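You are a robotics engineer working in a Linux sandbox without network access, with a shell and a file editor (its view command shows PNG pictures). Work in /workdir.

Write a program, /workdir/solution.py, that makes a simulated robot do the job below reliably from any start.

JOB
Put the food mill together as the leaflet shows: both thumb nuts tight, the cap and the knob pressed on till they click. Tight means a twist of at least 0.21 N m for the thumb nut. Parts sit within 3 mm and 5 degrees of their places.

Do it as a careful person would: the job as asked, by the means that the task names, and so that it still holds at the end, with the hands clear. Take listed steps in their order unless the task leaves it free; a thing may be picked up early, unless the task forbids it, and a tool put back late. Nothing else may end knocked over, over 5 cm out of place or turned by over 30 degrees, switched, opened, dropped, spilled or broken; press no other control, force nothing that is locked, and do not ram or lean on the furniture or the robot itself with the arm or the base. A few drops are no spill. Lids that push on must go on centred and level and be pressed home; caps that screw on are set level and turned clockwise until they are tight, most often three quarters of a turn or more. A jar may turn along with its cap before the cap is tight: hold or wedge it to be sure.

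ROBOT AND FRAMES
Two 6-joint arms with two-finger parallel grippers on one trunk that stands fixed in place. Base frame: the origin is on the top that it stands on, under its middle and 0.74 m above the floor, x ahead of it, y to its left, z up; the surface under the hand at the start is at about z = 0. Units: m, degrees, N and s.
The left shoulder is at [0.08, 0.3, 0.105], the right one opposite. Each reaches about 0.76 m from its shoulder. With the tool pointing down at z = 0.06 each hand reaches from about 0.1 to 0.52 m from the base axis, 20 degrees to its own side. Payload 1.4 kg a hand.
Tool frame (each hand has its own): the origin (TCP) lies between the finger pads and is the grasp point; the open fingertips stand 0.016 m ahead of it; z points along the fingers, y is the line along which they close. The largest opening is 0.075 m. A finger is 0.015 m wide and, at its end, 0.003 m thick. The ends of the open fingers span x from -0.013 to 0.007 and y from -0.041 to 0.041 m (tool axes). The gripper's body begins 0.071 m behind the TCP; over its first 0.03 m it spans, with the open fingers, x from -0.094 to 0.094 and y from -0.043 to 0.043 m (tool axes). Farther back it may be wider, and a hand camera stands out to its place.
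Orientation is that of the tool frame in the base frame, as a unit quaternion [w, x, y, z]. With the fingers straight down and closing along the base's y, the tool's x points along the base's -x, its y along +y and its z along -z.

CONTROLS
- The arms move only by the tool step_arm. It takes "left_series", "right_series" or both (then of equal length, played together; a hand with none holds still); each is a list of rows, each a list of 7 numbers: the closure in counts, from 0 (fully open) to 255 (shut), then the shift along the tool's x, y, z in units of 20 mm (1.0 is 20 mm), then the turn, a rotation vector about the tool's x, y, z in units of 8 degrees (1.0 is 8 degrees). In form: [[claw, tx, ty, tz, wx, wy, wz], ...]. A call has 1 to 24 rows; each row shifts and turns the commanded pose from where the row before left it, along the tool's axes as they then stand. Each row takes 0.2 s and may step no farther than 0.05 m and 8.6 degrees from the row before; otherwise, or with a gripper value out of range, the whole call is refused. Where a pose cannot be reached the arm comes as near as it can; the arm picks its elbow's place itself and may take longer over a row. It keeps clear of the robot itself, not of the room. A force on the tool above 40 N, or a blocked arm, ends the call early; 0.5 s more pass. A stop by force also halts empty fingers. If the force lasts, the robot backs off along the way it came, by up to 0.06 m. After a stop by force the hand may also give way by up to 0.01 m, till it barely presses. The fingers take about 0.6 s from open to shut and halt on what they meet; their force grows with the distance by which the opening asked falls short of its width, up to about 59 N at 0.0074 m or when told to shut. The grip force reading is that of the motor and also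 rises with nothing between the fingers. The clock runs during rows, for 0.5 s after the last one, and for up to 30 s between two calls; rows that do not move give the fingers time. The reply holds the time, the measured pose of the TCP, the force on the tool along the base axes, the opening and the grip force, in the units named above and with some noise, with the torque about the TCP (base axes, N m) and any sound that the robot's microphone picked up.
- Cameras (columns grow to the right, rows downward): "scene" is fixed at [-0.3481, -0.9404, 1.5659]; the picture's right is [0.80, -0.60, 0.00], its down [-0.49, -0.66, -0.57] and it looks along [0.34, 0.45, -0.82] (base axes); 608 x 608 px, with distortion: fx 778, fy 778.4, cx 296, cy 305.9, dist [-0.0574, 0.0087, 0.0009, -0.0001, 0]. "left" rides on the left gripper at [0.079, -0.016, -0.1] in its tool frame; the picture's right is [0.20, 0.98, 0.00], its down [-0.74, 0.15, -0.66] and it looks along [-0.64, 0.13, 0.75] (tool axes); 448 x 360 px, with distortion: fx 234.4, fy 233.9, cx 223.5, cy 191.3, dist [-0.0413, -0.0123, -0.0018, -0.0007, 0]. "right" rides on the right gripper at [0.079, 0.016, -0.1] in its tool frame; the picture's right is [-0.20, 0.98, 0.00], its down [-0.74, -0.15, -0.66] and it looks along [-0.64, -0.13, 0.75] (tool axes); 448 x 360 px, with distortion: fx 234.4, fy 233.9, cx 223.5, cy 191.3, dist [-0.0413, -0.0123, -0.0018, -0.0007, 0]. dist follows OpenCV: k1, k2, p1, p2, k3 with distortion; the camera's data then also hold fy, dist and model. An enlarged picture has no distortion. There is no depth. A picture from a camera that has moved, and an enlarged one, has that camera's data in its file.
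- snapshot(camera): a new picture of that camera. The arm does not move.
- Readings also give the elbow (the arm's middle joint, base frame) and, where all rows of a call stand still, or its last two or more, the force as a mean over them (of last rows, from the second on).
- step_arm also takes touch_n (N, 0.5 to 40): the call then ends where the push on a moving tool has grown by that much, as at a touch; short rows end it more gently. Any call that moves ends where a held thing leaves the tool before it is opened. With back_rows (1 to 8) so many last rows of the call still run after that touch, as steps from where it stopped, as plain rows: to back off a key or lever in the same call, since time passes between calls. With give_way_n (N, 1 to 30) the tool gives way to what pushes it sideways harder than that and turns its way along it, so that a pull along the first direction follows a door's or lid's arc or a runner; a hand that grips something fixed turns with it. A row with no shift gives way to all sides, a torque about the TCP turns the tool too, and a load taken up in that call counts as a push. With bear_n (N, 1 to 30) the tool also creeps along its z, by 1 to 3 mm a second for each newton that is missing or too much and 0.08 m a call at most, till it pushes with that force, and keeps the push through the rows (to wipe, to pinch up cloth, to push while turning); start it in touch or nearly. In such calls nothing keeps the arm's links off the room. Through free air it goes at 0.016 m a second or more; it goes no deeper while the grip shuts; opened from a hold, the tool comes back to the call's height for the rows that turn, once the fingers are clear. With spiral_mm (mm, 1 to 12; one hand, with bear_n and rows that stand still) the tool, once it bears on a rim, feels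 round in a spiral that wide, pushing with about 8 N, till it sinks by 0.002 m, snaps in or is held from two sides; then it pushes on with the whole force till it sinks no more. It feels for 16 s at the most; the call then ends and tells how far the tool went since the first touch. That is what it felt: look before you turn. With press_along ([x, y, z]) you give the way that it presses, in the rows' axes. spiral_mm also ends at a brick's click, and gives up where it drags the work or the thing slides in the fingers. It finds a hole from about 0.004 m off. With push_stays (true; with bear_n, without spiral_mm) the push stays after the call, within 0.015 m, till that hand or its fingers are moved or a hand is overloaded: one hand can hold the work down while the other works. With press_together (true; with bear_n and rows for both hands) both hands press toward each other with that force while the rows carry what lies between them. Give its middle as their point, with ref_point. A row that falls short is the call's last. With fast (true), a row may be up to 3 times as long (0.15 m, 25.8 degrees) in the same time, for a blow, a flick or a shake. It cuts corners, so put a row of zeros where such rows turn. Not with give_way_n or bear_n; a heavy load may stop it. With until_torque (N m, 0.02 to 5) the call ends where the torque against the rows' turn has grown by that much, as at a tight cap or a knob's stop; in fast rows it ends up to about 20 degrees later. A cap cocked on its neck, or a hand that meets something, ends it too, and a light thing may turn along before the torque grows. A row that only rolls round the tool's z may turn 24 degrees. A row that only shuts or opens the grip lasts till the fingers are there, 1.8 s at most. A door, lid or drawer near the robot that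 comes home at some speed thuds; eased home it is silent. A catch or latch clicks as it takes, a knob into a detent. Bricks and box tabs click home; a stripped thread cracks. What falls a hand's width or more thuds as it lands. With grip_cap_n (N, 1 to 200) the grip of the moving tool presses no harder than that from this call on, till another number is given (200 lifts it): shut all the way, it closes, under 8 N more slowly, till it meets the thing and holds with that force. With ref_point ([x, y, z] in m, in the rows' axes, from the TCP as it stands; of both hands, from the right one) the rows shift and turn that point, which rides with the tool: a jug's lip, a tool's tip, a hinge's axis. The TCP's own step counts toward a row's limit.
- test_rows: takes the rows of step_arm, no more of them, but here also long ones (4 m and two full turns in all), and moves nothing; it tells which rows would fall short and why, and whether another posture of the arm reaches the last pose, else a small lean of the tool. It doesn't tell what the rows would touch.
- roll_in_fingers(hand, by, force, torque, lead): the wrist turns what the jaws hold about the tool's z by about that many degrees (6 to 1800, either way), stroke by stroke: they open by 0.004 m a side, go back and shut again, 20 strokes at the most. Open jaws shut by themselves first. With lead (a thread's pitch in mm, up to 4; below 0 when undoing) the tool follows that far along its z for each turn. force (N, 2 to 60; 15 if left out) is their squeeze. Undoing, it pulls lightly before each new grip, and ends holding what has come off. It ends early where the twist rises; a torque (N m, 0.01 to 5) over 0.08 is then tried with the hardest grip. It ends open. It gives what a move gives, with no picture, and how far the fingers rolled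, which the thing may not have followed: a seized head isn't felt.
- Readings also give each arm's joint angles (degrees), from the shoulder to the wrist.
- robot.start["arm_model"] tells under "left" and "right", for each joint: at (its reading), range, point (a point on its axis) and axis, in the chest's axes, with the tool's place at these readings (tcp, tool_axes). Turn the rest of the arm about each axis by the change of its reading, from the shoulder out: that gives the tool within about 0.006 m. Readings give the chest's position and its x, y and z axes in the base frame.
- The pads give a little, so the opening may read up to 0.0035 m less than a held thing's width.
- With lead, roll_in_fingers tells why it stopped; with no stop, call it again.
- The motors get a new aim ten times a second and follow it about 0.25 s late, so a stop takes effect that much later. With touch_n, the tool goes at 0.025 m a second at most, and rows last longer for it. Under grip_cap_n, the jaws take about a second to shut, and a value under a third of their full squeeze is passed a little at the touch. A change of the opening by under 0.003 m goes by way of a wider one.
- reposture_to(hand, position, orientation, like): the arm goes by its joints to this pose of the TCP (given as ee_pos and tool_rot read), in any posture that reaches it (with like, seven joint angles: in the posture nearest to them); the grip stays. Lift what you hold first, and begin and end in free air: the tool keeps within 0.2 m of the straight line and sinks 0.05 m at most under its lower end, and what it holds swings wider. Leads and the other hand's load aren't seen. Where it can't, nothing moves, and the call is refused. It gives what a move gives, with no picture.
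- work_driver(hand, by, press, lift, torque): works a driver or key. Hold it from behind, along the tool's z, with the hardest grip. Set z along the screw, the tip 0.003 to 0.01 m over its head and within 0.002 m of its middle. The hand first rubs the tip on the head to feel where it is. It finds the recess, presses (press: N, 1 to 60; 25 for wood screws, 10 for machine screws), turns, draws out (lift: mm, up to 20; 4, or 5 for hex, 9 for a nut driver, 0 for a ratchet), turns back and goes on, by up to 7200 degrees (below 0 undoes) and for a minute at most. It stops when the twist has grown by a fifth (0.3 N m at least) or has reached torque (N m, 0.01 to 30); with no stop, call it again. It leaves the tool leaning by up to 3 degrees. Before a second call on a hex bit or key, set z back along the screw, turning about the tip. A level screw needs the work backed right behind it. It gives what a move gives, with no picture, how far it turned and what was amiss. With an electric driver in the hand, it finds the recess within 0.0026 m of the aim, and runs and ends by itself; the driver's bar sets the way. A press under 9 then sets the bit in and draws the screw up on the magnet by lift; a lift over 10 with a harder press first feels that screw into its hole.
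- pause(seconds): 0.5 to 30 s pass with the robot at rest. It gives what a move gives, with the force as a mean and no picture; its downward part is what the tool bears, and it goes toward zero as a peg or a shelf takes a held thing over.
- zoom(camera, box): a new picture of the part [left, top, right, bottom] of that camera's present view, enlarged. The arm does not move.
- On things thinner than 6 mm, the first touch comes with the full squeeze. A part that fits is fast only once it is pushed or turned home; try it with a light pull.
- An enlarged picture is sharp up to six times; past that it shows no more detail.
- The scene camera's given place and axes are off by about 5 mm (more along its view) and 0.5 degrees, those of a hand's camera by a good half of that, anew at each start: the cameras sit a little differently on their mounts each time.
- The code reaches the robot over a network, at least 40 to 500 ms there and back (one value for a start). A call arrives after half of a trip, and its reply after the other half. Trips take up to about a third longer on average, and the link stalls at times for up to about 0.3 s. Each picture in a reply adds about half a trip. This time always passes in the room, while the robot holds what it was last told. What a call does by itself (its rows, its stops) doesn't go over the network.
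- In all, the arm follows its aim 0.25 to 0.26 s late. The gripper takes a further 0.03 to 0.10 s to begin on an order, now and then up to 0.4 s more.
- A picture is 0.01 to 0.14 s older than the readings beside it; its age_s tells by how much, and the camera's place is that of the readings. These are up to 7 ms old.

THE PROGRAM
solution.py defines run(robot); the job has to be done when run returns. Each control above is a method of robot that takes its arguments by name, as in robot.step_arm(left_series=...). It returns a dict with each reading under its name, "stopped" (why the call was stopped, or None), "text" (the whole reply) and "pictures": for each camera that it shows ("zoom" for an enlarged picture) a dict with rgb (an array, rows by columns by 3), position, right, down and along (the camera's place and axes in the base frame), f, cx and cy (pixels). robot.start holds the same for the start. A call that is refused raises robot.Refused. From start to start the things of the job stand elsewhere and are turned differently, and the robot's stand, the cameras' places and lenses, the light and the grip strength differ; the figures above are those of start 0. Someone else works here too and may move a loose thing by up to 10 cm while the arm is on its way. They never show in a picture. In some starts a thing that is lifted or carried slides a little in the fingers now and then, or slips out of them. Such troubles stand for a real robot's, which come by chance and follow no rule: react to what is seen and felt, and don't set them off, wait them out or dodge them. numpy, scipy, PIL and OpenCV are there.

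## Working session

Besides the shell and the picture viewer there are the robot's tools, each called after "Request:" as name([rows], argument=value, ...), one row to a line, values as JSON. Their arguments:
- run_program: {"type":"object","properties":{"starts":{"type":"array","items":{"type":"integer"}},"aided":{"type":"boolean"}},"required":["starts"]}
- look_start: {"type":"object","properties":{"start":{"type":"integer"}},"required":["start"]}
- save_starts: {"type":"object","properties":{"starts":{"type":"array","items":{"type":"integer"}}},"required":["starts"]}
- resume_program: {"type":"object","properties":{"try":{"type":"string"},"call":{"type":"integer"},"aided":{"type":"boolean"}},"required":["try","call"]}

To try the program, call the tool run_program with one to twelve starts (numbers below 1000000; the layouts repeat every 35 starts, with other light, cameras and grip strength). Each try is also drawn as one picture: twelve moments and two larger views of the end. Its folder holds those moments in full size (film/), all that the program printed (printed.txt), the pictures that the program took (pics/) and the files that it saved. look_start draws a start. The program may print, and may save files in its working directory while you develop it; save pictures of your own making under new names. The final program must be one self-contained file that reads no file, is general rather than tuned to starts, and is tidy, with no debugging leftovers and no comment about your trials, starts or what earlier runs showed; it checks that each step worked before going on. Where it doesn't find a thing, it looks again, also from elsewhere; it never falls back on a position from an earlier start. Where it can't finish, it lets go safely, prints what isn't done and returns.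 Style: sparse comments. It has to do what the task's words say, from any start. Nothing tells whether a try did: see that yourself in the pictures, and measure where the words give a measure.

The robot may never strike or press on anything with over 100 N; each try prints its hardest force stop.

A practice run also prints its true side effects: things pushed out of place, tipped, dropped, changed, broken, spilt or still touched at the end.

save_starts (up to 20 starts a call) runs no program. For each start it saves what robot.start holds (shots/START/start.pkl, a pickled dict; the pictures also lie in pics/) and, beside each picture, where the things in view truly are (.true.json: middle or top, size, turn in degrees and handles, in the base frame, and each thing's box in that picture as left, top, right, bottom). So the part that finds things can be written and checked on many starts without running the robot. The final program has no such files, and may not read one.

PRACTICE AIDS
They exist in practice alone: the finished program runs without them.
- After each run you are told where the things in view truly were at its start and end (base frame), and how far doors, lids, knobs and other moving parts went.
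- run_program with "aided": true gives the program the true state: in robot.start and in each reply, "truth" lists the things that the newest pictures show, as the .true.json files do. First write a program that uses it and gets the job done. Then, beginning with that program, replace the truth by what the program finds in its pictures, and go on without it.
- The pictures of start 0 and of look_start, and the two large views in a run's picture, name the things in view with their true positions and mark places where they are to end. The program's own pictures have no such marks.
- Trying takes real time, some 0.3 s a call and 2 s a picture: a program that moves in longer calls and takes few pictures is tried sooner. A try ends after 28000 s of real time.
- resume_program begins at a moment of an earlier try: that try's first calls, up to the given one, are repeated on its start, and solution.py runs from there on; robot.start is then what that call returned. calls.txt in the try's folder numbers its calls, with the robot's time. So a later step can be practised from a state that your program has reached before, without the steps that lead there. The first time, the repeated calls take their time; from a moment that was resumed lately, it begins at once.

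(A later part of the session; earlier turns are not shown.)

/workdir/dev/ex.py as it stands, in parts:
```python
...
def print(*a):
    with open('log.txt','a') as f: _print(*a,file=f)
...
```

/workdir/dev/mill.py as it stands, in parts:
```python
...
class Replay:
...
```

```bash
cd /workdir && cat dev/hooks.py dev/nutx.py dev/run_n.py dev/run_b.py dev/run_a.py; cat /tmp/m.py /tmp/p.py /tmp/ed.py; cat build.py dev/lg.sh
```

```text
import pickle, time, sys, glob
from PIL import Image
np.set_printoptions(precision=3, suppress=True, linewidth=190)
LOG = [None]; NOW = [0.0, 0]
def log(*a):
    s = ' '.join(f'{x:.3f}' if isinstance(x, float) else str(x) for x in a)
    if LOG[0]: print(f'{NOW[0]:6.1f} #{NOW[1]} c{time.process_time():.0f}', s, file=LOG[0], flush=True)
    else: print(s)
def draw(view, bodies, scale=1, others=()):
    im = cv2.resize(view.rgb, None, fx=scale, fy=scale, interpolation=cv2.INTER_CUBIC); im = np.uint8(255 * (im / 255) ** 0.7)
    for b in bodies:
        o = Outline(view, b, others, 900)
        for u in np.round((o.u + 0.5) * scale - 0.5).astype(int): im[u[1], u[0]] = (0, 255, 255)
    return im
def sheet(ims, cols, out, scale=1):
    h, w = max(i.shape[0] for i in ims), max(i.shape[1] for i in ims)
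    ims = [np.pad(i, ((0, h - i.shape[0]), (0, w - i.shape[1]), (0, 0))) for i in ims]; ims += [ims[0] * 0] * (-len(ims) % cols)
    a = np.vstack([np.hstack(ims[i:i + cols]) for i in range(0, len(ims), cols)])
    Image.fromarray(cv2.resize(a, None, fx=scale, fy=scale, interpolation=cv2.INTER_AREA)).save(out)
class Fake:
    def __init__(s, start): s.start = start
VIEWS = []
def keep_view(v): v.n = NOW[1]
class Tape:
    """Records every reply, so that a try can be replayed offline."""
    def __init__(s, robot):
        s.r, s.start, s.Refused = robot, robot.start, robot.Refused
        s.f = open('tape.pkl', 'wb'); pickle.dump(dict(robot.start), s.f); LOG[0] = open('log.txt', 'w')
    def __getattr__(s, name):
        def call(**a):
            NOW[1] += 1
            t0 = time.time()
            try: r = getattr(s.r, name)(**a)
            except s.r.Refused as e:
                pickle.dump((name, a, str(e)), s.f); log('REFUSED', name, str(e)); raise
            d = dict(r); d['pictures'] = {k: {x: y for x, y in p.items() if x != 'rgb'} for k, p in r.get('pictures', {}).items()}
            d['wall'] = time.time() - t0; note_truth(r)
            pickle.dump((name, a, d), s.f); s.f.flush(); NOW[0] = r.get('time_s', NOW[0])
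            if r.get('stopped'): log('stopped:', r['stopped'])
            return r
        return call
class Replay:
    class Refused(Exception): pass
    def __init__(s, run, strict=True):
        s.dir = f'/workdir/runs/{run}'; f = open(s.dir + '/tape.pkl', 'rb'); s.start = pickle.load(f); s.calls = []; s.strict = strict; NOW[1] = 0
        while True:
            try: s.calls.append(pickle.load(f))
            except Exception: break
    def reply(s, k):
        name, a, d = s.calls[k - 1]
        if isinstance(d, str): raise s.Refused(d)
        files = [f for f in sorted(glob.glob(f'{s.dir}/pics/*.png'), key=lambda f: int(f.split('/')[-1].split('_')[0])) if '/000_' not in f]
        n = sum(len(c[2]['pictures']) for c in s.calls[:k - 1] if not isinstance(c[2], str))
        d = dict(d); d['pictures'] = {c: dict(p, rgb=np.array(Image.open(files[n]).convert('RGB'))) for c, p in d['pictures'].items()}
        return d
    def __getattr__(s, name):
        def call(**a):
            NOW[1] += 1
            if NOW[1] > len(s.calls) or s.calls[NOW[1] - 1][0] != name: raise EOFError(f'tape ends or diverges at {NOW[1]}')
            r = s.reply(NOW[1]); NOW[0] = r.get('time_s', NOW[0]); return r
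        return call
def load_views(run):
    """All pictures of a taped try as views of a fresh Sight."""
    R = Replay(run); S = Survey(R); V = []
    for k, (name, a, d) in enumerate(R.calls):
        if isinstance(d, str): continue
        if name in ('snapshot', 'zoom'):
            NOW[1] = k; V.append(S.snap({x.name: x for x in S.arms}.get(a['camera']), a.get('box')))
        else: S.report(d)
    return S, V, R
KINDS = dict(zip(['catch bowl','spacer tube','mill hopper','sieve disc','mill paddle','thrust bush','mill bridge','mill crank','thumb nut','spindle cap','crank knob'], 'bowl tube hopper sieve paddle bush bridge crank nut cap knob'.split()))
def truth(s):
    import json
    T = []
    for c in ('scene', 'left', 'right'):
        for t in json.load(open(f'/workdir/shots/{s}/pics/000_{c}.true.json'))['things']:
            if t['name'] in KINDS and not any(t['name'] == u['name'] and t['centre'] == u['centre'] for u in T): T.append(dict(t, kind=KINDS[t['name']]))
    return T
def dump(S, name, *extra):
    r = S.robot; S.robot = None; S.pools = {}
    for a in S.arms: a.robot = None
    pickle.dump((S, *extra), open(name, 'wb')); S.robot = r
    for a in S.arms: a.robot = r
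def heights_picture(S):
    h = stamp(S.clutter, S.standing()); im = cv2.applyColorMap(np.uint8(np.clip(np.sqrt(h / 0.2), 0, 1) * 255), cv2.COLORMAP_TURBO)[..., ::-1]
    return np.ascontiguousarray(im[160:560, 50:950][::-1, ::-1])
def flags_picture(v):
    im = v.rgb // 3
    for f, c in ((FOREIGN, (90, 90, 160)), (GROUND, (0, 90, 0)), (DARK, (0, 0, 0)), (PALE, (255, 255, 255)), (RED, (255, 0, 0)), (TAN, (255, 200, 0))): im[v.flags & f > 0] = c
    return im
def keep_fit(views, bodies, others, name):
    if LOG[0] and views:
        os.makedirs('fits', exist_ok=True)
        sheet([draw(v, bodies, 1 if v.arm else 0.735, others) for v in views], 3, f'fits/{NOW[1]:04d}_{name}_{bodies[-1].kind}.jpg')
def checkpoint(S, name, *extra):
    if LOG[0]:
        close, S.close = S.close, []; hands = [a.hands for a in S.arms]
        for a in S.arms: a.hands = {}
        pools = S.pools; dump(S, f'cp_{NOW[1] + BASE[0]:04d}_{name}.pkl', *extra); S.close = close; S.pools = pools
        for a, h in zip(S.arms, hands): a.hands = h
BASE = [0]
def restore(robot, pattern):
    f = sorted(glob.glob('/workdir/runs/' + pattern))[-1]; S, *extra = pickle.load(open(f, 'rb')); BASE[0] = int(f.split('cp_')[1][:4])
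    S.robot = robot
    for a in S.arms: a.robot = robot
    for b in S.parts + list(S.loads.values()): b.mesh = SHAPES[b.kind]
    S.first = getattr(S, 'first', None)
    return (S, *extra)
TRUTH = {}
def note_truth(r):
    seen = {}
    for t in r.get('truth') or []:
        seen.setdefault(KINDS.get(t['name'], t['name']), []).append(t)
    TRUTH.update(seen)
def true(kind):
    return ' ; '.join(f"{kind} {np.array(t['centre'])*1000} yaw {t.get('yaw')} tilt {t.get('tilt')} z {t.get('foot_top_z')}" for t in TRUTH.get(kind, []))
def start_number(): return int(os.getcwd().split('start')[-1].split('_')[0])
def stroke_of(S, arm, space, T, grasp, most=None):
    yaws = degrees(360, -361, -7.5)
    tools = T @ turn(2, yaws) @ grasp
    q = arm.solve(tools)
    ok = (arm.leeway(q) > 1.2)
    ok[ok] = space.clear(q[ok], 2 * MM, 0.04, under=0)
    edges = np.flatnonzero(np.diff(np.r_[0, ok, 0])).reshape(-1, 2)
    if not len(edges): return yaws[:0]
    a, b = max(edges, key=lambda e: e[1] - e[0])
    return yaws[a:b]
def nut_hover(S, arm, seat, twist):
    if seat.kind == 'nut':
        yaws = stroke_of(S, arm, S.space(arm), seat.frame() @ rise(seat.travel), inv(S.loads[arm].T))
        log('first stroke', len(yaws), yaws[:1] / DEG)
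        if len(yaws): twist[:] = turn(2, yaws[0])
    Job.hover0(S, arm, seat, twist)
def screw_on(S, arm, seat, twist):
    twist = twist.copy()
    S.line_up(arm, seat, twist)
    for goal in np.arange(seat.travel - 3 * MM, -4 * MM, -3 * MM):
        h = S.slide(arm, seat, twist, goal, 0.08)
        log('nut down', goal / MM, h / MM, S.offset(seat, S.held(arm))[0] / MM, arm.force, true('nut'))
        if h > goal + 2.5 * MM: break
    S.measure(arm, S.held(arm), seat)
    checkpoint(S, 'nut_on', arm, seat, twist)
    yaw = rotvec(twist)[2]
    grasp = inv(S.loads[arm].T); tight = False
    for n in range(9):
        h = S.offset(seat, S.held(arm))[1].max()
        if n:
            space = S.space(arm)
            opts = [(stroke_of(S, arm, space, seat.frame() @ rise(h), g), g, p) for p in (0, 4, -4, 8, -8, 12, -12, 17, -17) for g in [rise(0.012) @ DOWN @ turn(1, p * DEG) @ rise(-0.008)]]
            log('strokes', [(p, len(y)) for y, g, p in opts])
            yaws, grasp, p = max(opts, key=lambda o: min(len(o[0]), 25) - abs(o[2]) / 2); yaws = yaws[max(len(yaws) - 25, 0) // 2:][:25]
            arm.grip(0.044)
            T = seat.frame() @ rise(h); now = np.arctan2(*(inv(T) @ arm.tool() @ inv(grasp))[1::-1, 0])
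            now += 2 * np.pi * np.round((yaws.mean() - now) / (2 * np.pi))
            q, _ = arm.lean(*(lambda t: (t, t[:, :3, 3]))(T @ turn(2, np.linspace(now, yaws[0], 12)) @ grasp), 20)
            arm.glide(q, 0.8); arm.settle(T @ turn(2, yaws[0]) @ grasp, tries=2)
            arm.grip(0, grip_cap_n=25); S.loads[arm].T = inv(grasp); yaw = yaws[0]
            log('regripped', arm.width / MM, arm.moment, true('nut'))
        for piece in range(8):
            h = S.offset(seat, S.held(arm))[1].max()
            ys = yaw - degrees(7.5, 31, 7.5)
            q = arm.solve(seat.frame() @ rise(h - 1.5 * MM) @ turn(2, ys) @ grasp)
            if not (arm.leeway(q) > 0.5).all() or (n and ys[-1] < yaws[-1] - 1e-6): break
            r = arm.glide(q, 0.5); yaw = ys[-1]
            lag = rotvec(inv(seat.frame() @ turn(2, yaw)) @ S.held(arm).T)[2] / DEG
            log('turned', float(yaw / DEG), 'lag', float(lag), 'h', float(S.offset(seat, S.held(arm))[1].max() / MM), arm.force, arm.moment, arm.width / MM, true('nut'), true('mill foot')[:60], [l for l in r['text'].splitlines() if 'sound' in l or 'heard' in l])
            if abs(arm.moment[2]) > 0.3: tight = True; break
        if tight: break
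    S.measure(arm, S.held(arm), seat)
    arm.grip(0, grip_cap_n=200)
Job.hover0 = Job.hover; Job.hover = nut_hover; Job.screw_on = screw_on
def brief(r): return [l[:140] for l in r['text'].splitlines() if not l.startswith(('left', 'right', 'chest', 'time'))]
def run(robot):
    robot = Tape(robot)
    try:
        S, arm, seat, twist = restore(robot, '015_start3/cp_*_ready.pkl')
        S.snap(None)
        def nut(): return max(TRUTH['nut'], key=lambda t: t['centre'][2])
        def show(tag, r=None):
            t = nut(); f = TRUTH['mill foot'][0]
            log(tag, 'tcp', np.round((inv(seat.frame()) @ arm.tool())[:3, 3] / MM, 1), 'lag', np.round((arm.aim - arm.reading)[5] / DEG, 1), 'F', arm.force, 'Mz', arm.moment[2], 'w', np.round(arm.width / MM, 1), 'nut', t['centre'][2] * 1000, t['yaw'], 'ft', np.array(f['centre'][:2]) * 1000, f['yaw'], brief(r) if r else '')
        T = seat.frame() @ rise(0.024)
        yaws = stroke_of(S, arm, S.space(arm), T, DOWN)[1:-1]
        q = arm.solve(T @ turn(2, yaws) @ DOWN); at = len(q) // 2
        for k in range(14):
            arm.anchor()
            at = np.abs(q - arm.q).max(1).argmin()
            arm.glide(q[:max(at, 1)][::-1], 3, fast=True); show('back')
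            arm.settle(arm.tool(q[0]), sideways=1.5 * MM, height=2 * MM, tries=1)
            arm.grip(0, grip_cap_n=15)
            r = arm.glide(np.vstack([arm.q, q[1:]]), (1.5, 2, 3)[k % 3], fast=True, until_torque=0.15); show(f'stroke {k}', r)
            if r['stopped'] and k > 3: break
            arm.grip(0.05)
        checkpoint(S, 'snug', arm, seat, twist)
        arm.grip(0.05); arm.anchor(); at = np.abs(q - arm.q).max(1).argmin()
        arm.glide(q[8:max(at, 9)][::-1], 3, fast=True); arm.settle(arm.tool(q[8]), sideways=1 * MM, height=2 * MM, tries=2)
        arm.grip(0, grip_cap_n=200); show('hard')
        for k in range(1, 30):
            r = arm.glide([arm.solve(T @ turn(2, yaws[8] - 4 * k * DEG) @ DOWN)], 0.5); show(f'tighten {4 * k}', r)
            if 'crack' in r['text'] or abs(TRUTH['mill foot'][0]['yaw'] + 90) > 8: break
    except Exception:
        import traceback; log(traceback.format_exc()); print('FAILED')
def run(robot):
    robot = Tape(robot)
    n = start_number()
    low = [('sieve', 'foot', 0, 28, 12, 70, 95)]
    steps = {4: STEPS, 1: STEPS, 2: [STEPS[8], STEPS[2]], 5: STEPS[:2] + STEPS[7:9], 6: low + STEPS[5:7] + STEPS[10:], 19: low + STEPS[5:6] + STEPS[10:], 3: [STEPS[9]] + low + STEPS[5:7]}[n]
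    if n == 5: steps[2] = ('bridge', 'foot', 0, 123, 31, 45, 55); steps[3] = ('nut', 'foot', -ROD_X, 133, 21, 35, 45)
    try:
        S = Job(robot); S.get_bearings()
        log('parts', *[f'{b.kind}{b.middle}' for b in S.parts])
        for k, step in enumerate(steps):
            checkpoint(S, f'step{k}'); log('=== step', k, step[0]); S.mount(Seat(S, *step)); log('TRUE', true(step[0]), true('mill foot'))
        checkpoint(S, f'step{k+1}')
    except Exception:
        import traceback; log(traceback.format_exc()); print('FAILED')
def run(robot):
    robot = Tape(robot)
    try:
        S = Job(robot); S.get_bearings()
        log('parts', *[f'{b.kind}{b.middle}' for b in S.parts])
        for k, step in enumerate(STEPS[:8]):
            checkpoint(S, f'step{k}'); log('=== step', k, step[0]); S.mount(Seat(S, *step))
        checkpoint(S, f'step{k+1}')
    except Exception:
        import traceback; log(traceback.format_exc()); print('FAILED')
import sys; sys.path.insert(0,'/workdir/dev')
import mill
from mill import *
def at(run, pattern):
    R=Replay(run); S,*extra=restore(R, f'{run}/cp_{pattern}.pkl'); NOW[1]=BASE[0]; BASE[0]=0
    return (R,S,*extra)
if __name__=='__main__':
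    R,S,arm,seat,twist=at('013_start3','*hover_nut')
    part=S.held(arm); marks=seat.marks(part.T)
    V=[S.zoom(e,marks[0],seat.sight) for e in (arm,S.other(arm),None)]
    others=S.standing()+[part]
    ray=unit(part.middle-V[0].T[:3,3])
    shifts=np.outer(np.arange(-2,10)*MM,ray)
    for v in V:
        sh=lattice(6*MM,0.75*MM)@v.T[:3,:3].T
        sc=support([Outline(v,S.foot,others,90)],np.eye(4)[None],sh,MM)[0]; step=sh[(sc*(1-25*norm(sh,axis=1))).argmax()]
        if v is not V[0]: v.T=shift(-step)@v.T
        o=Outline(v,part,others,90)
        print(step/MM,len(o),support([o],np.eye(4)[None],shifts,1.3*MM)[0])
    E=edge_maps(V[2],3).max(0)
    sheet([draw(v,[part,S.foot],1 if v.arm else .735,others) for v in V],3,'/tmp/v.jpg')
import sys; sys.path.insert(0,'/workdir/dev')
import mill; from mill import *
L=[]; mill.log=lambda *a:L.append(a)
for s in map(int,sys.argv[1:]):
    S,V=pickle.load(open(f'/tmp/u{s}.pkl','rb')); S.__class__=Job; S.mounted=[]; S.ceiling=0; S.tidy(); out=[]; t0=time.process_time()
    for step in STEPS:
        seat=Seat(S,*step); part=min([b for b in S.parts if b.kind==seat.kind and b not in S.mounted],key=lambda b:norm(b.middle-seat.frame()[:3,3])); o=seat.kind+':'
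        if angle(part.T[:3,2],UP)<12*DEG and seat.kind in('nut','cap','bush'): part.T=shift([*part.middle[:2],S.floor.ravel()[cells(part.middle)]])
        for n in range(4):
            pass
            try: arm,part.T,grasp,goal,final=S.plan(part,seat,0)
            except Trouble: o+="FAIL"+str(np.round([x for x in L if x[0]=="direct"][-1][4:],1)); break
            o+=f"{arm.name[0]}{np.degrees(angle(grasp[:3,2],-UP)):.0f}"+('' if S.squeeze is None else '!')+('' if final else '>')
            S.take_away(part); S.parts.append(part)
            if final: break
            part.T=goal if abs(goal[2,2])<.5 else shift([*goal[:2,3],S.floor.ravel()[cells(goal[:3,3])]]) if len(GRIPS[part.kind].turns)>4 else goal
        part.T=seat.frame()@(goal if 'FAIL' not in o else np.eye(4)); S.mounted.append(part); out.append(o)
    print(s,f'{time.process_time()-t0:.0f}s',' '.join(out),flush=True)

def sub(p,*pairs):
    p='/workdir/src/'+p; s=open(p).read()
    for a,b in pairs:
        assert a in s,(p,a); s=s.replace(a,b)
    open(p,'w').write(s)
def cut(p,a,b,new):
    p='/workdir/src/'+p; s=open(p).read(); i=s.index(a); j=s.index(b,i) if b else len(s); open(p,'w').write(s[:i]+new+s[j:])
import sys,glob,re
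dev='final' not in sys.argv
extra=[a for a in sys.argv[1:] if a.endswith('.py')]
s=''.join(open(f).read() for f in sorted(glob.glob('/workdir/src/*.py')))
if dev:
    s="import os,sys\nos.environ['OPENBLAS_NUM_THREADS']='1'\nif __name__!='mill':\n    __name__='mill'; _m=type(sys)('mill'); _g=globals()\n    def _get(n):\n        if n in _g: return _g[n]\n        raise AttributeError(n)\n    _m.__getattr__=_get; sys.modules['mill']=_m\n"+s+'\n\n'+open('/workdir/dev/hooks.py').read()
    open('/workdir/dev/mill.py','w').write(s)
    s+=''.join('\n'+open(f).read() for f in extra)
else: s=''.join(l for l in s.splitlines(True) if not l.rstrip().endswith('# DEV'))
if 'lib' not in sys.argv: open('/workdir/solution.py','w').write(s)
compile(s,'solution.py','exec'); print(len(s.splitlines()),'lines')
#!/bin/bash
# lg.sh RUN [from-pattern] [grep -v pattern]
sed -n "/${2:-=== step 0}/,\$p" /workdir/runs/$1/log.txt | grep -v "  blot\|^  File\|^    \|Traceback\|direct \|${3:-XXXX}" | sed -E 's/ c[0-9]+ / /; s/ foot \[.*//; s/([0-9]\.[0-9][0-9])[0-9]+/\1/g; s/ +/ /g; s/\[ /[/g' | cut -c1-${W:-150}
```

```bash
cd /workdir; grep -h "gripped" runs/01[0-3]_*/log.txt | awk '{print $5}' | sort -n | tr '\n' ' '; echo; grep -H "TROUBLE\|stopped:" runs/01*/log.txt | cut -c6-170; for r in runs/013_*; do tail -n 400 $r/log.txt | grep "^ *[0-9.]* #" | tail -1 | cut -c1-30; done; free -m; nproc
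```

```text
0.300 0.400 2.200 2.600 4.400 4.500 6.900 6.900 7.100 7.200 7.200 7.300 11.300 11.300 11.600 11.800 11.900 12.100 20.100 20.100 20.200 20.200 20.600 20.700 20.700 20.700 20.800 20.900 21.100 22.700 23.100 23.100 27.700 28.000 28.100 28.400 28.800 
013_start1/log.txt: 498.5 #271 c100 TROUBLE the fingers are blocked at the hopper
013_start1/log.txt: 538.4 #294 c102 TROUBLE the fingers are blocked at the hopper
013_start1/log.txt: 647.8 #369 c113 stopped: stopped in row 2 (right hand): it sank and bears again, or is held from two sides; the commanded pose is now the measure
013_start1/log.txt:1039.0 #647 c160 stopped: stopped in row 7 (left hand): the force on the tool passed its limit at 42 N (the readings are from after the stop); the
013_start4/log.txt: 536.8 #256 c99 TROUBLE the hopper is no longer where it was
016_start3/log.txt: 422.3 #39 c2 stopped: stopped in row 10 (right hand): the torque grew by the amount asked; the commanded pose is now the measured one
016_start3/log.txt: 466.0 #62 c2 stopped: stopped in row 7 (right hand): the held thing left the tool; the commanded pose is now the measured one
1039.0 #647 c160 Traceback (mo
 572.1 #346 c117 TRUE knob [ 2
 538.5 #231 c82 Traceback (mos
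 252.1 #141 c84 Traceback (mos
 565.5 #271 c103 Traceback (mo
 488.8 #315 c107 Traceback (mo
 703.0 #387 c123 TRUE knob [ -
               total        used        free      shared  buff/cache   available
Mem:            3984         346        3579          13         283        3638
Swap:              0           0           0
2
```

```bash
cd /workdir && ls runs/013_start1 runs/013_start1/fits | tr '\n' ' '; W=150 dev/lg.sh 013_start1 "=== step 3" | head -40; grep -h "inspect" runs/013_*/log.txt | cut -c1-110 | sed -E 's/ +/ /g' | cut -d' ' -f5- | head -50
```

```text
runs/013_start1: calls.txt cp_0103_step0.pkl cp_0131_hover_tube.pkl cp_0152_step1.pkl cp_0184_hover_tube.pkl cp_0201_step2.pkl cp_0229_hover_bowl.pkl cp_0248_step3.pkl cp_0333_hover_hopper.pkl cp_0552_step4.pkl cp_0586_hover_sieve.pkl cp_0621_step5.pkl film film.png fits log.txt pics printed.txt solution.py tape.pkl  runs/013_start1/fits: 0110_inspect_tube.jpg 0115_pregrasp_tube.jpg 0123_measure_tube.jpg 0130_measure_tube.jpg 0134_measure_tube.jpg 0143_measure_tube.jpg 0152_measure_tube.jpg 0161_inspect_tube.jpg 0167_pregrasp_tube.jpg 0175_measure_tube.jpg 0183_measure_tube.jpg 0187_measure_tube.jpg 0194_measure_tube.jpg 0201_measure_tube.jpg 0209_inspect_bowl.jpg 0212_pregrasp_bowl.jpg 0219_measure_bowl.jpg 0228_measure_bowl.jpg 0233_measure_bowl.jpg 0240_measure_bowl.jpg 0248_measure_bowl.jpg 0258_inspect_hopper.jpg 0265_pregrasp_hopper.jpg 0281_inspect_hopper.jpg 0288_pregrasp_hopper.jpg 0304_inspect_hopper.jpg 0311_pregrasp_hopper.jpg 0320_measure_hopper.jpg 0332_measure_hopper.jpg 0339_measure_hopper.jpg 0351_measure_hopper.jpg 0363_measure_hopper.jpg 0377_measure_hopper.jpg 0390_measure_hopper.jpg 0400_measure_hopper.jpg 0411_measure_hopper.jpg 0426_measure_hopper.jpg 0438_measure_hopper.jpg 0450_measure_hopper.jpg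 0462_measure_hopper.jpg 0473_measure_hopper.jpg 0485_measure_hopper.jpg 0500_measure_hopper.jpg 0512_measure_hopper.jpg 0524_measure_hopper.jpg 0536_measure_hopper.jpg 0552_measure_hopper.jpg 0566_inspect_sieve.jpg 0570_pregrasp_sieve.jpg 0578_measure_sieve.jpg 0585_measure_sieve.jpg 0589_measure_sieve.jpg 0598_measure_sieve.jpg 0607_measure_sieve.jpg 0614_measure_sieve.jpg 0621_measure_sieve.jpg 0632_inspect_paddle.jpg 0638_pregrasp_paddle.jpg 0645_measure_paddle.jpg  453.8 #248 === step 3 hopper
 474.6 #258 inspect hopper 0.80 [0.38 0.32 0.04] [1.42 -3.30 -1.16] 0.32
 474.6 #258 plan hopper 2.09 right True pitch 32.50 [-0.07 0.03 0.05] None
 489.6 #265 pregrasp hopper 0.54 [-2.79 4.60 0.77]
 496.1 #270 at grasp [-0.87 -1.00 -4.51] [-0.3 -1.3 -0.3]
 498.5 #271 TROUBLE the fingers are blocked at the hopper
 514.2 #281 inspect hopper 0.65 [0.37 0.32 0.04] [0.81 -9.07 -0.34] 0.57
 514.2 #281 plan hopper 2.20 right True pitch 32.50 [-0.07 0.03 0.05] None
 529.4 #288 pregrasp hopper 0.51 [-2.79 4.92 0.75]
 536.2 #293 at grasp [0.39 -2.04 -7.41] [0.6 0.9 -0.1]
 538.4 #294 TROUBLE the fingers are blocked at the hopper
 554.7 #304 inspect hopper 0.80 [0.37 0.31 0.04] [-0.03 -6.22 -0.90] 0.29
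 554.7 #304 plan hopper 2.66 right True pitch 32.50 [-0.07 0.03 0.05] None
 569.6 #311 pregrasp hopper 0.66 [-2.96 4.25 1.11 ]
 577.5 #317 at grasp [-0.02 -0.91 -1.49] [-0.8 -2. -1.7]
 578.9 #318 gripped 2.60 [1.19 1.73 0.73]
 581.4 #320 measure hopper [1] 0.66 0.00 moved [-1.77 -1.41 5.43] [0.31 3.12 -0.16]
 596.1 #332 measure hopper [3, 2, 1] 0.55 0.85 moved [0.71 1.16 -0.09] [0.19 -0.27 -0.10]
 602.3 #339 measure hopper [3, 2, 1] 0.54 0.83 moved [-0.53 0.50 -0.09] [0.24 -0.00 -0.03]
 602.3 #339 line up 2.05 [2.65 1.51]
 613.2 #345 settled 1.36
 613.2 #351 measure hopper [3, 2, 1] 0.65 0.87 moved [0.46 0.08 -0.42] [0.06 0.03 -0.10]
 613.2 #351 line up 1.45 [1.61 1.46]
 623.7 #357 settled 1.08
 623.7 #363 measure hopper [3, 2, 1] 0.62 0.86 moved [-0.01 0.73 0.46] [-0.02 -0.01 0.08]
 623.7 #363 line up 1.50 [2.28 1.47]
 632.0 #367 settled 0.62
 634.5 #368 entered 3.56 2.49 [-1.4 1.2 6.2]
 647.8 #369 stopped: stopped in row 2 (right hand): it sank and bears again, or is held from two sides; the commanded pose is now the measured one
 647.8 #369 bear 8 [0.5 0.4 0.1] ]
the right tool went since the first touch: [0.00, -0.01, -0.02]
chest position: [-0.00, 0.00, 0.10]
chest axes: [[1.0, 0.0, 0.0], [0.0, 1.0, 0.0], [0.0, 0.0, 1.0]]
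stopped in row 2 (right hand): it sank and bears again, or is held from two sides; the commanded pose is now the measured one
 647.8 #369 spiralled 5.08 11.61 [0.5 0.4 0.1]
 652.3 #377 measure hopper [3, 2, 2] 0.68 0.85 moved [-0.53 -0.65 -0.12] [-0.04 -0.50 -0.64]
 652.3 #377 line up 6.04 [1.40 1.35]
 663.2 #383 settled 2.03
 663.2 #390 measure hopper [3, 2, 2] 0.64 0.84 moved [0.46 0.36 -0.10] [0.06 0.30 0.23]
 663.2 #390 line up 3.15 [2.12 1.10]
inspect tube 0.889 [ 0.273 -0.145 0.063] [ 1.707 3.27 -0.07 ] 0.557
inspect tube 0.886 [ 0.207 -0.146 0.064] [0.063 1.533 0.1 ] 0.689
inspect bowl 0.769 [ 0.394 -0.209 0.039] [ 2.583 -0.969 -1.004] 0.319
inspect hopper 0.807 [0.381 0.324 0.045] [ 1.428 -3.301 -1.164] 0.324
inspect hopper 0.657 [0.379 0.32 0.046] [ 0.812 -9.077 -0.349] 0.576
inspect hopper 0.803 [0.376 0.318 0.046] [-0.037 -6.22 -0.906] 0.292
inspect sieve 0.777 [0.197 0.26 0.027] [-0.206 -1.517 -3.045] 0.935
paddle 0.750 [0.134 0.392 0.047] [-1.996 -0.702 -1.542] 9.065
inspect sieve 0.665 [ 0.137 -0.026 0.025] [-3.476 2.574 -0.624] 11.977
inspect paddle 0.803 [0.135 0.12 0.052] [-1.436 0.352 -0.606] 18.733
inspect crank 0.748 [ 0.391 -0.64 0.042] [-2.43 -2.322 2.416] 1.872
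inspect cap 0.601 [ 0.106 -0.528 0.011] [-0.608 1.487 3.037] 1.534
inspect knob 0.874 [ 0.291 -0.65 0.04 ] [0.579 0.662 1.677] 0.855
inspect nut 0.589 [ 0.476 -0.027 0.023] [ 1.665 6.148 -1.35 ] 1.131
inspect nut 0.822 [ 0.264 -0.639 0.029] [ 0.558 -1.925 0.197] 0.435
inspect tube 0.873 [ 0.273 -0.448 0.064] [-0.088 -0.978 -0.147] 0.718
inspect tube 0.881 [ 0.207 -0.448 0.064] [-0.711 -0.673 -0.374] 0.713
inspect bowl 0.601 [ 0.391 -0.508 0.041] [-0.104 -0.419 1.222] 1.222
inspect hopper 0.755 [0.381 0.024 0.042] [ 0.109 0.805 -1.303] 0.742
inspect hopper 0.664 [0.382 0.025 0.043] [-0.322 0.068 0.459] 0.362
inspect tube 0.856 [ 0.273 -0.449 0.061] [ 0.633 -0.121 -0.615] 0.134
inspect tube 0.855 [ 0.206 -0.452 0.062] [-0.84 -3.195 -0.443] 0.788
inspect bridge 0.888 [ 0.413 -0.261 0.03 ] [-0.108 3.638 -1.137] 2.660
inspect sieve 0.820 [0.158 0.139 0.026] [-0.285 -1.562 -0.138] 18.069
inspect paddle 0.732 [ 0.114 -0.01 0.046] [-1.893 -1.081 1.399] 0.615
inspect bush 0.816 [ 0.175 -0.647 0.032] [0.019 2.131 0.995] 1.213
inspect crank 0.765 [ 0.391 -0.639 0.042] [-1.484 0.682 1.727] 2.000
inspect cap 0.889 [ 0.353 -0.696 0.012] [-4.469 3.5 4.228] 0.651
inspect knob 0.536 [ 0.289 -0.714 0.021] [-0.068 1.356 -0.27 ] 1.732
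```

```bash
cd /workdir && cat dev/stack.py; python dev/stack.py '013_start1/fits/0258*' '013_start1/fits/0332*'
```

```text
import sys,glob
from PIL import Image
fs=[f for p in sys.argv[1:] for f in sorted(glob.glob('/workdir/runs/'+p))]
ims=[Image.open(f) for f in fs]; ims=[i if i.width<=1400 else i.resize((1400,i.height*1400//i.width),Image.LANCZOS) for i in ims]
o=Image.new('RGB',(max(i.width for i in ims),sum(i.height for i in ims)));y=0
for i in ims: o.paste(i,(0,y)); y+=i.height
o.save('/tmp/v.jpg',quality=92); print(o.size)
(1400, 1291)
```

View /tmp/v.jpg

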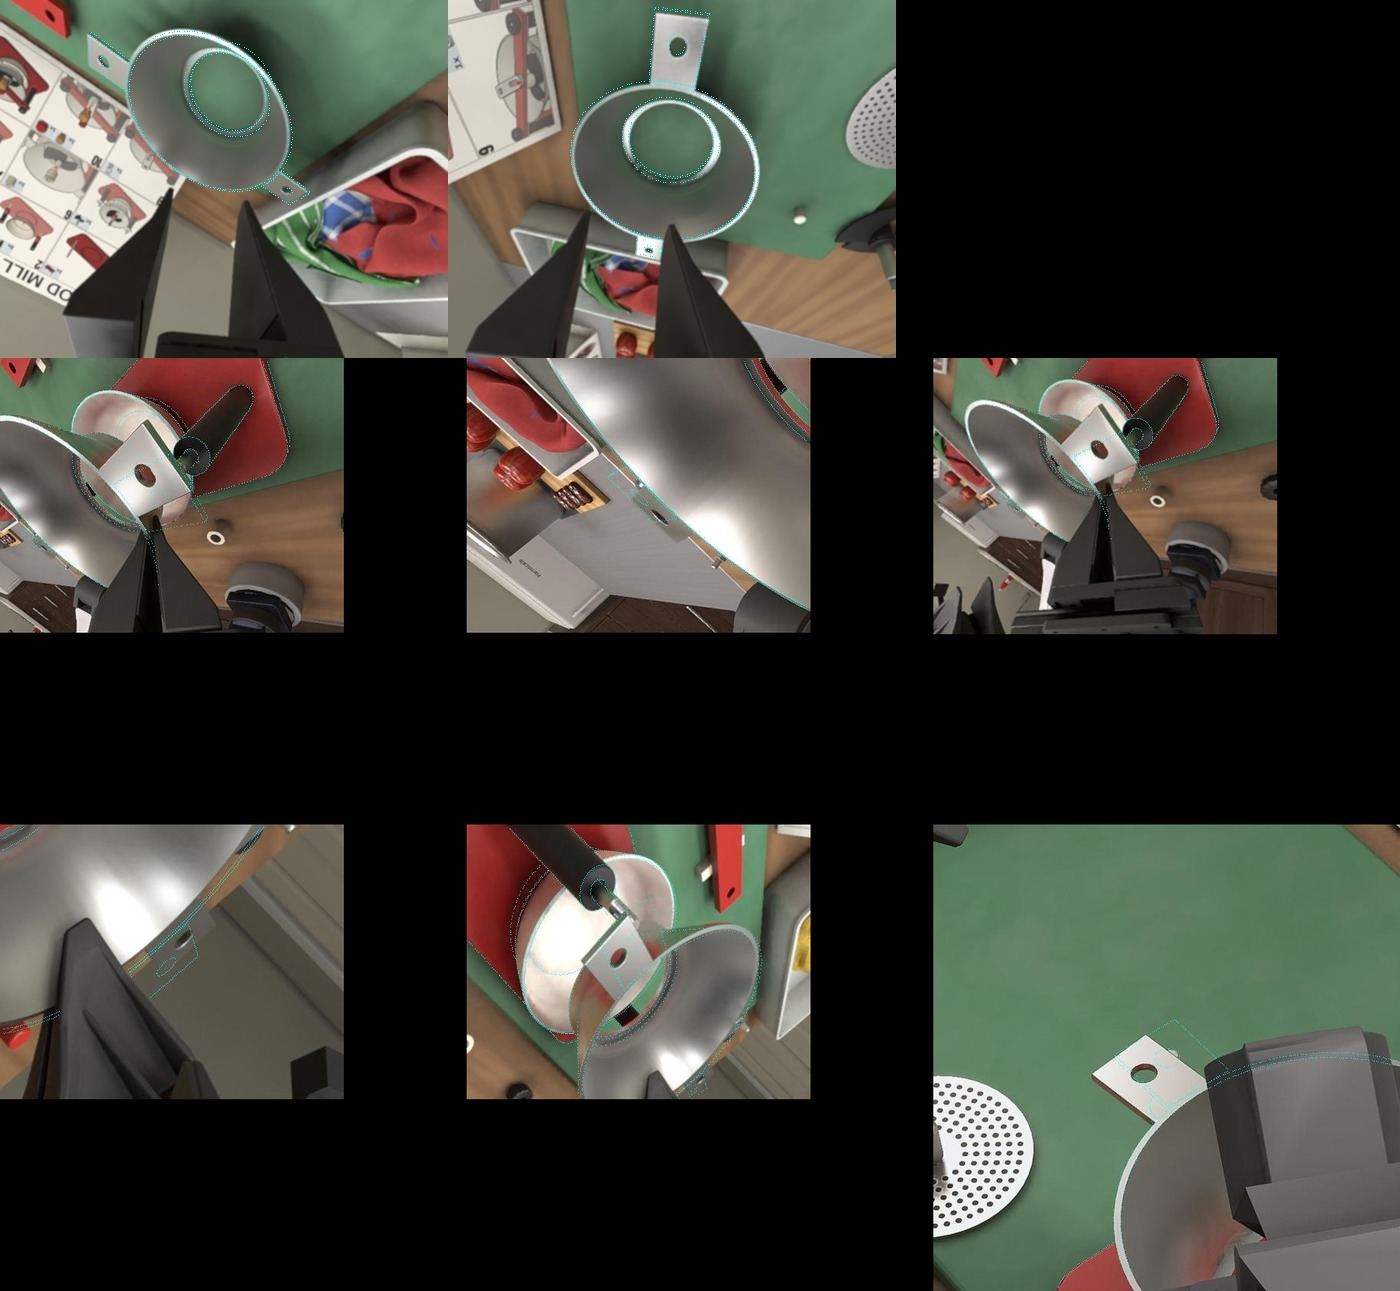

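```bash
cd /workdir && grep -h -A1 "gripped" runs/013_*/log.txt | grep -v "^--" | paste - - | sed -E 's/ +/ /g' | awk '{for(i=1;i<=NF;i++){if($i=="gripped")w=$(i+1); if($i=="measure"){k=$(i+1);f=$(i+3)}} print k,w,f}' | sort | tr '\n' ';'; echo; grep -h "tighten\|hard\|stroke [5-9]" runs/016_start3/log.txt | sed -E 's/ +/ /g' | cut -c12-125 | head -16; W=140 dev/lg.sh 013_start6 "inspect cap" "measure\|chest\|^the " | head -16; python - <<'E'
import sys; sys.path.insert(0,'dev')
from mill import *
R=Replay('013_start6')
for n,a,d in R.calls:
    if not isinstance(d,str) and 'heard' in d['text']: print(n,[k for k in d if not k.startswith(('left','right'))],[l for l in d['text'].splitlines() if 'heard' in l], d.get('heard'))
E
```

```text
bowl 4.400 0.785;bowl 4.500 0.839;bridge 27.700 0.906;bush 22.700 0.947;cap 20.600 1.000;cap 20.700 0.924;crank 23.100 0.866;crank 23.100 0.881;hopper 2.200 0.691;hopper 2.600 0.661;knob 28.000 0.869;knob 28.100 0.736;nut 28.400 0.533;nut 28.800 0.906;nut 28.800 0.906;nut 28.800 0.906;nut 28.800 0.906;nut 28.800 0.906;nut 28.800 0.906;nut 28.800 0.906;nut 28.800 0.906;nut 28.800 0.906;paddle 11.800 0.704;paddle 11.900 0.774;paddle 12.100 0.800;sieve 11.300 0.740;sieve 11.300 0.916;sieve 11.600 0.912;tube 20.100 0.946;tube 20.200 0.952;tube 20.700 0.912;tube 20.800 0.938;tube 20.900 0.864;tube 21.100 0.877;
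c2 stroke 5 tcp [-2. 2.6 22.5] lag 0.900 F [ 2.3 -0.9 2.1] Mz 0.060 w 29.100 nut 148.000 68.000 ft [ 257. -262.] -
c2 stroke 6 tcp [-3.8 2.6 23.1] lag 0.400 F [ 0.8 -1.6 -0.9] Mz 0.090 w 29.400 nut 147.000 -163.000 ft [ 257. -262
c2 stroke 7 tcp [-2.3 2.4 22.5] lag 0.700 F [ 3.3 -0.3 -0.5] Mz 0.040 w 28.700 nut 146.000 -32.000 ft [ 257. -262.
c2 stroke 8 tcp [-2.3 1.3 23.2] lag 0.000 F [-0.8 -1.1 0.4] Mz -0.120 w 29.300 nut 146.000 -159.000 ft [ 257. -262
c2 hard tcp [-0.1 0.1 23.6] lag -0.200 F [1.5 0.2 0.8] Mz -0.110 w 28.200 nut 146.000 -159.000 ft [ 257. -262.] -9
c2 tighten 4 tcp [ 0.4 0.2 23.6] lag 2.500 F [-0.5 0.3 0.5] Mz 0.260 w 28.200 nut 146.000 -161.000 ft [ 257. -262.
c2 tighten 8 tcp [ 0.4 0.1 23.7] lag 2.200 F [-2.2 0.7 0.8] Mz 0.230 w 28.200 nut 146.000 -164.000 ft [ 257. -262.
c2 tighten 12 tcp [ 0.2 0.6 23.5] lag 3.700 F [-1.9 1.8 0.1] Mz 0.530 w 28.200 nut 146.000 -165.000 ft [ 257. -262
c2 tighten 16 tcp [ 0.5 1. 23.6] lag 5.100 F [-1.5 3.2 0.1] Mz 0.830 w 28.300 nut 146.000 -166.000 ft [ 257. -262.
c2 tighten 20 tcp [ 0.2 1.4 23.7] lag 5.700 F [-0.9 1.2 1.4] Mz 0.890 w 28.300 nut 146.000 -166.000 ft [ 257. -262
c2 tighten 24 tcp [-0.2 2.1 23.7] lag 5.300 F [-2.1 1.9 0.1] Mz 0.830 w 28.600 nut 146.000 -166.000 ft [ 257. -262
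c2 tighten 28 tcp [-0.6 3.3 23.6] lag 4.300 F [-0.2 1.4 -2.1] Mz 0.720 w 28.700 nut 146.000 -166.000 ft [ 257. -26
c2 tighten 32 tcp [-0.8 3.5 23.6] lag 4.100 F [0.9 4.1 0.1] Mz 0.620 w 28.600 nut 146.000 -166.000 ft [ 257. -262.
c2 tighten 36 tcp [-0.7 3.9 23.6] lag 3.300 F [-0.5 2. 0.4] Mz 0.460 w 28.800 nut 146.000 -166.000 ft [ 257. -262.
c2 tighten 40 tcp [-0.4 3.9 23.6] lag 2.600 F [1.4 1.7 0.8] Mz 0.540 w 28.100 nut 146.000 -166.000 ft [ 257. -262.
c2 tighten 44 tcp [-0.4 4. 23.6] lag 4.300 F [-1.3 2.9 0. ] Mz 0.710 w 28.000 nut 146.000 -166.000 ft [ 257. -262.
 531.1 #300 inspect cap 0.88 [0.35 -0.69 0.01] [-4.46 3.5 4.22] 0.65
 531.1 #300 plan cap 2.99 right True pitch 15.00 [-0.00 0. 0.02 ] None
 539.4 #303 pregrasp cap 0.80 [5.17 1.72 0.26]
 544.5 #306 at grasp [-0.70 0.10 0.82] [0.7 -0.2 0.3]
 545.9 #307 gripped 20.60 [-1.09 -0.08 0.71]
 563.4 #318 line up 3.28 [3.02]
 571.3 #322 settled 0.33
 571.3 #325 line up 0.24 [3.33]
 576.4 #326 entered -4.37 0.97 [-0.5 0.6 0.6]
 581.2 #327 bear 8 [-0.4 0.8 10.6] 53.0
right_joint angles: [15.7, -20.3, 0.0, 118.1, 67.3, 93.6, 4.2]
right_elbow: [-0.01, -0.32, 0.35]
right joints allow a turn about the tool's z of: [120.0, -130.0]
heard: snap
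 581.2 #327 pressed (np.float64(0.00), array([-0.]))
 586.0 #328 bear 14 [-1.1 -0.8 15.6] rasp_force: 52.9
step_arm ['stopped', 'text', 'time_s', 'chest position', 'chest axes', 'heard', 'truth', 'pictures', 'wall'] ['heard: snap'] snap
step_arm ['stopped', 'text', 'time_s', 'chest position', 'chest axes', 'heard', 'truth', 'pictures', 'wall'] ['heard: pop'] pop
step_arm ['stopped', 'text', 'time_s', 'chest position', 'chest axes', 'heard', 'truth', 'pictures', 'wall'] ['heard: thud'] thud
```

```bash
cd /workdir && python - <<'E'
import sys; sys.path.insert(0,'dev')
from mill import *
for r in ('013_start6','013_start19'):
  R=Replay(r)
  for k,(n,a,d) in enumerate(R.calls):
    if not isinstance(d,str) and d.get('heard'): print(r,k+1,d['time_s'],d['heard'],{x:y for x,y in a.items() if 'series' not in x}, d['right_ft_force'])
E
W=130 dev/lg.sh 013_start6 "#327 pressed" "chest\|^the \|^right\|^left\|^heard\|^stopped\|^\[" | head -40
```

```text
013_start6 327 581.2 snap {'bear_n': 8, 'press_along': [0.2410354949834868, 0.034275837759120326, 0.9699108500805503]} [-0.4, 0.8, 10.6]
013_start6 333 604.6 pop {} [-3.0, -0.6, 13.4]
013_start6 383 700.7 thud {} [-0.6, -0.1, -1.8]
013_start19 288 460.0 snap {'bear_n': 8, 'press_along': [0.13167738069969467, 0.14900496362608542, 0.9800298914966098]} [-0.1, 1.0, 9.5]
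013_start19 294 482.2 pop {} [-1.3, 0.8, 20.8]
```

```bash
cd /workdir && python - <<'E'
import sys; sys.path.insert(0,'dev')
from mill import *
for r,a0,b0 in (('013_start6',325,341),('013_start19',287,298)):
  R=Replay(r)
  for k,(n,a,d) in list(enumerate(R.calls))[a0:b0]:
    if isinstance(d,str): continue
    rows=np.array(a.get('right_series',[[0]*7]))
    t={x['name']:x for x in d.get('truth') or []}
    print(k+1,n,d['time_s'],d.get('heard'),a.get('bear_n'),'claw',rows[0,0],'n',len(rows),'sum',np.round(rows[:,1:4].sum(0)*20,1),np.round(np.array(d['right_ee_pos'])*1000,1),d['right_ft_force'],d['right_gripper_width'],[ (x[:8],t[x]['centre']) for x in ('spindle cap',) if x in t])
print(t.get('spindle cap'))
E
ls runs/013_start6/fits | tail -12 | tr '\n' ' '
```

```text
326 step_arm 576.4 None None claw 255.0 n 10 sum [ 0.9 -1.1  9.1] [ 251.4 -251.5  142.1] [-0.5, 0.6, 0.6] 0.0206 [('spindle ', [0.257, -0.254, 0.125])]
327 step_arm 581.2 snap 8 claw 255.0 n 20 sum [0. 0. 0.] [ 253.1 -253.2  135.6] [-0.4, 0.8, 10.6] 0.0206 [('spindle ', [0.259, -0.256, 0.119])]
328 step_arm 586.0 None 14 claw 255.0 n 20 sum [0. 0. 0.] [ 252.5 -252.9  135. ] [-1.1, -0.8, 15.6] 0.0206 [('spindle ', [0.259, -0.256, 0.119])]
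329 step_arm 590.7 None 20 claw 255.0 n 20 sum [0. 0. 0.] [ 253.2 -253.8  132.5] [-4.2, -1.1, 20.4] 0.0206 [('spindle ', [0.259, -0.256, 0.119])]
330 step_arm 595.5 None 26 claw 255.0 n 20 sum [0. 0. 0.] [ 252.7 -253.7  130.1] [-4.3, -0.1, 27.4] 0.0206 [('spindle ', [0.26, -0.256, 0.119])]
331 step_arm 600.3 None 30 claw 255.0 n 20 sum [0. 0. 0.] [ 253.4 -253.8  129.8] [-6.6, -0.4, 32.0] 0.0206 [('spindle ', [0.261, -0.256, 0.119])]
332 step_arm 603.2 None None claw 255.0 n 11 sum [-0.7  2.9 -6.8] [ 257.1 -252.2  131.8] [-5.9, 0.0, 24.5] 0.0206 [('spindle ', [0.263, -0.255, 0.119])]
333 step_arm 604.6 pop None claw 133.0 n 2 sum [0. 0. 0.] [ 254.2 -246.4  117.3] [-3.0, -0.6, 13.4] 0.0359 [('spindle ', [0.26, -0.246, 0.124])]
334 step_arm 607.0 None None claw 133.0 n 8 sum [  0.9   5.3 -29.5] [ 244.3 -246.4  126.6] [0.1, -0.9, 0.2] 0.0356 [('spindle ', [0.255, -0.25, 0.122])]
0309_measure_cap.jpg 0314_measure_cap.jpg 0318_measure_cap.jpg 0325_measure_cap.jpg 0337_measure_cap.jpg 0348_inspect_knob.jpg 0351_pregrasp_knob.jpg 0359_measure_knob.jpg 0366_measure_knob.jpg 0370_measure_knob.jpg 0374_measure_knob.jpg 0387_measure_knob.jpg Traceback (most recent call last):
  File "<stdin>", line 9, in <module>
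KeyError: 'time_s'
```

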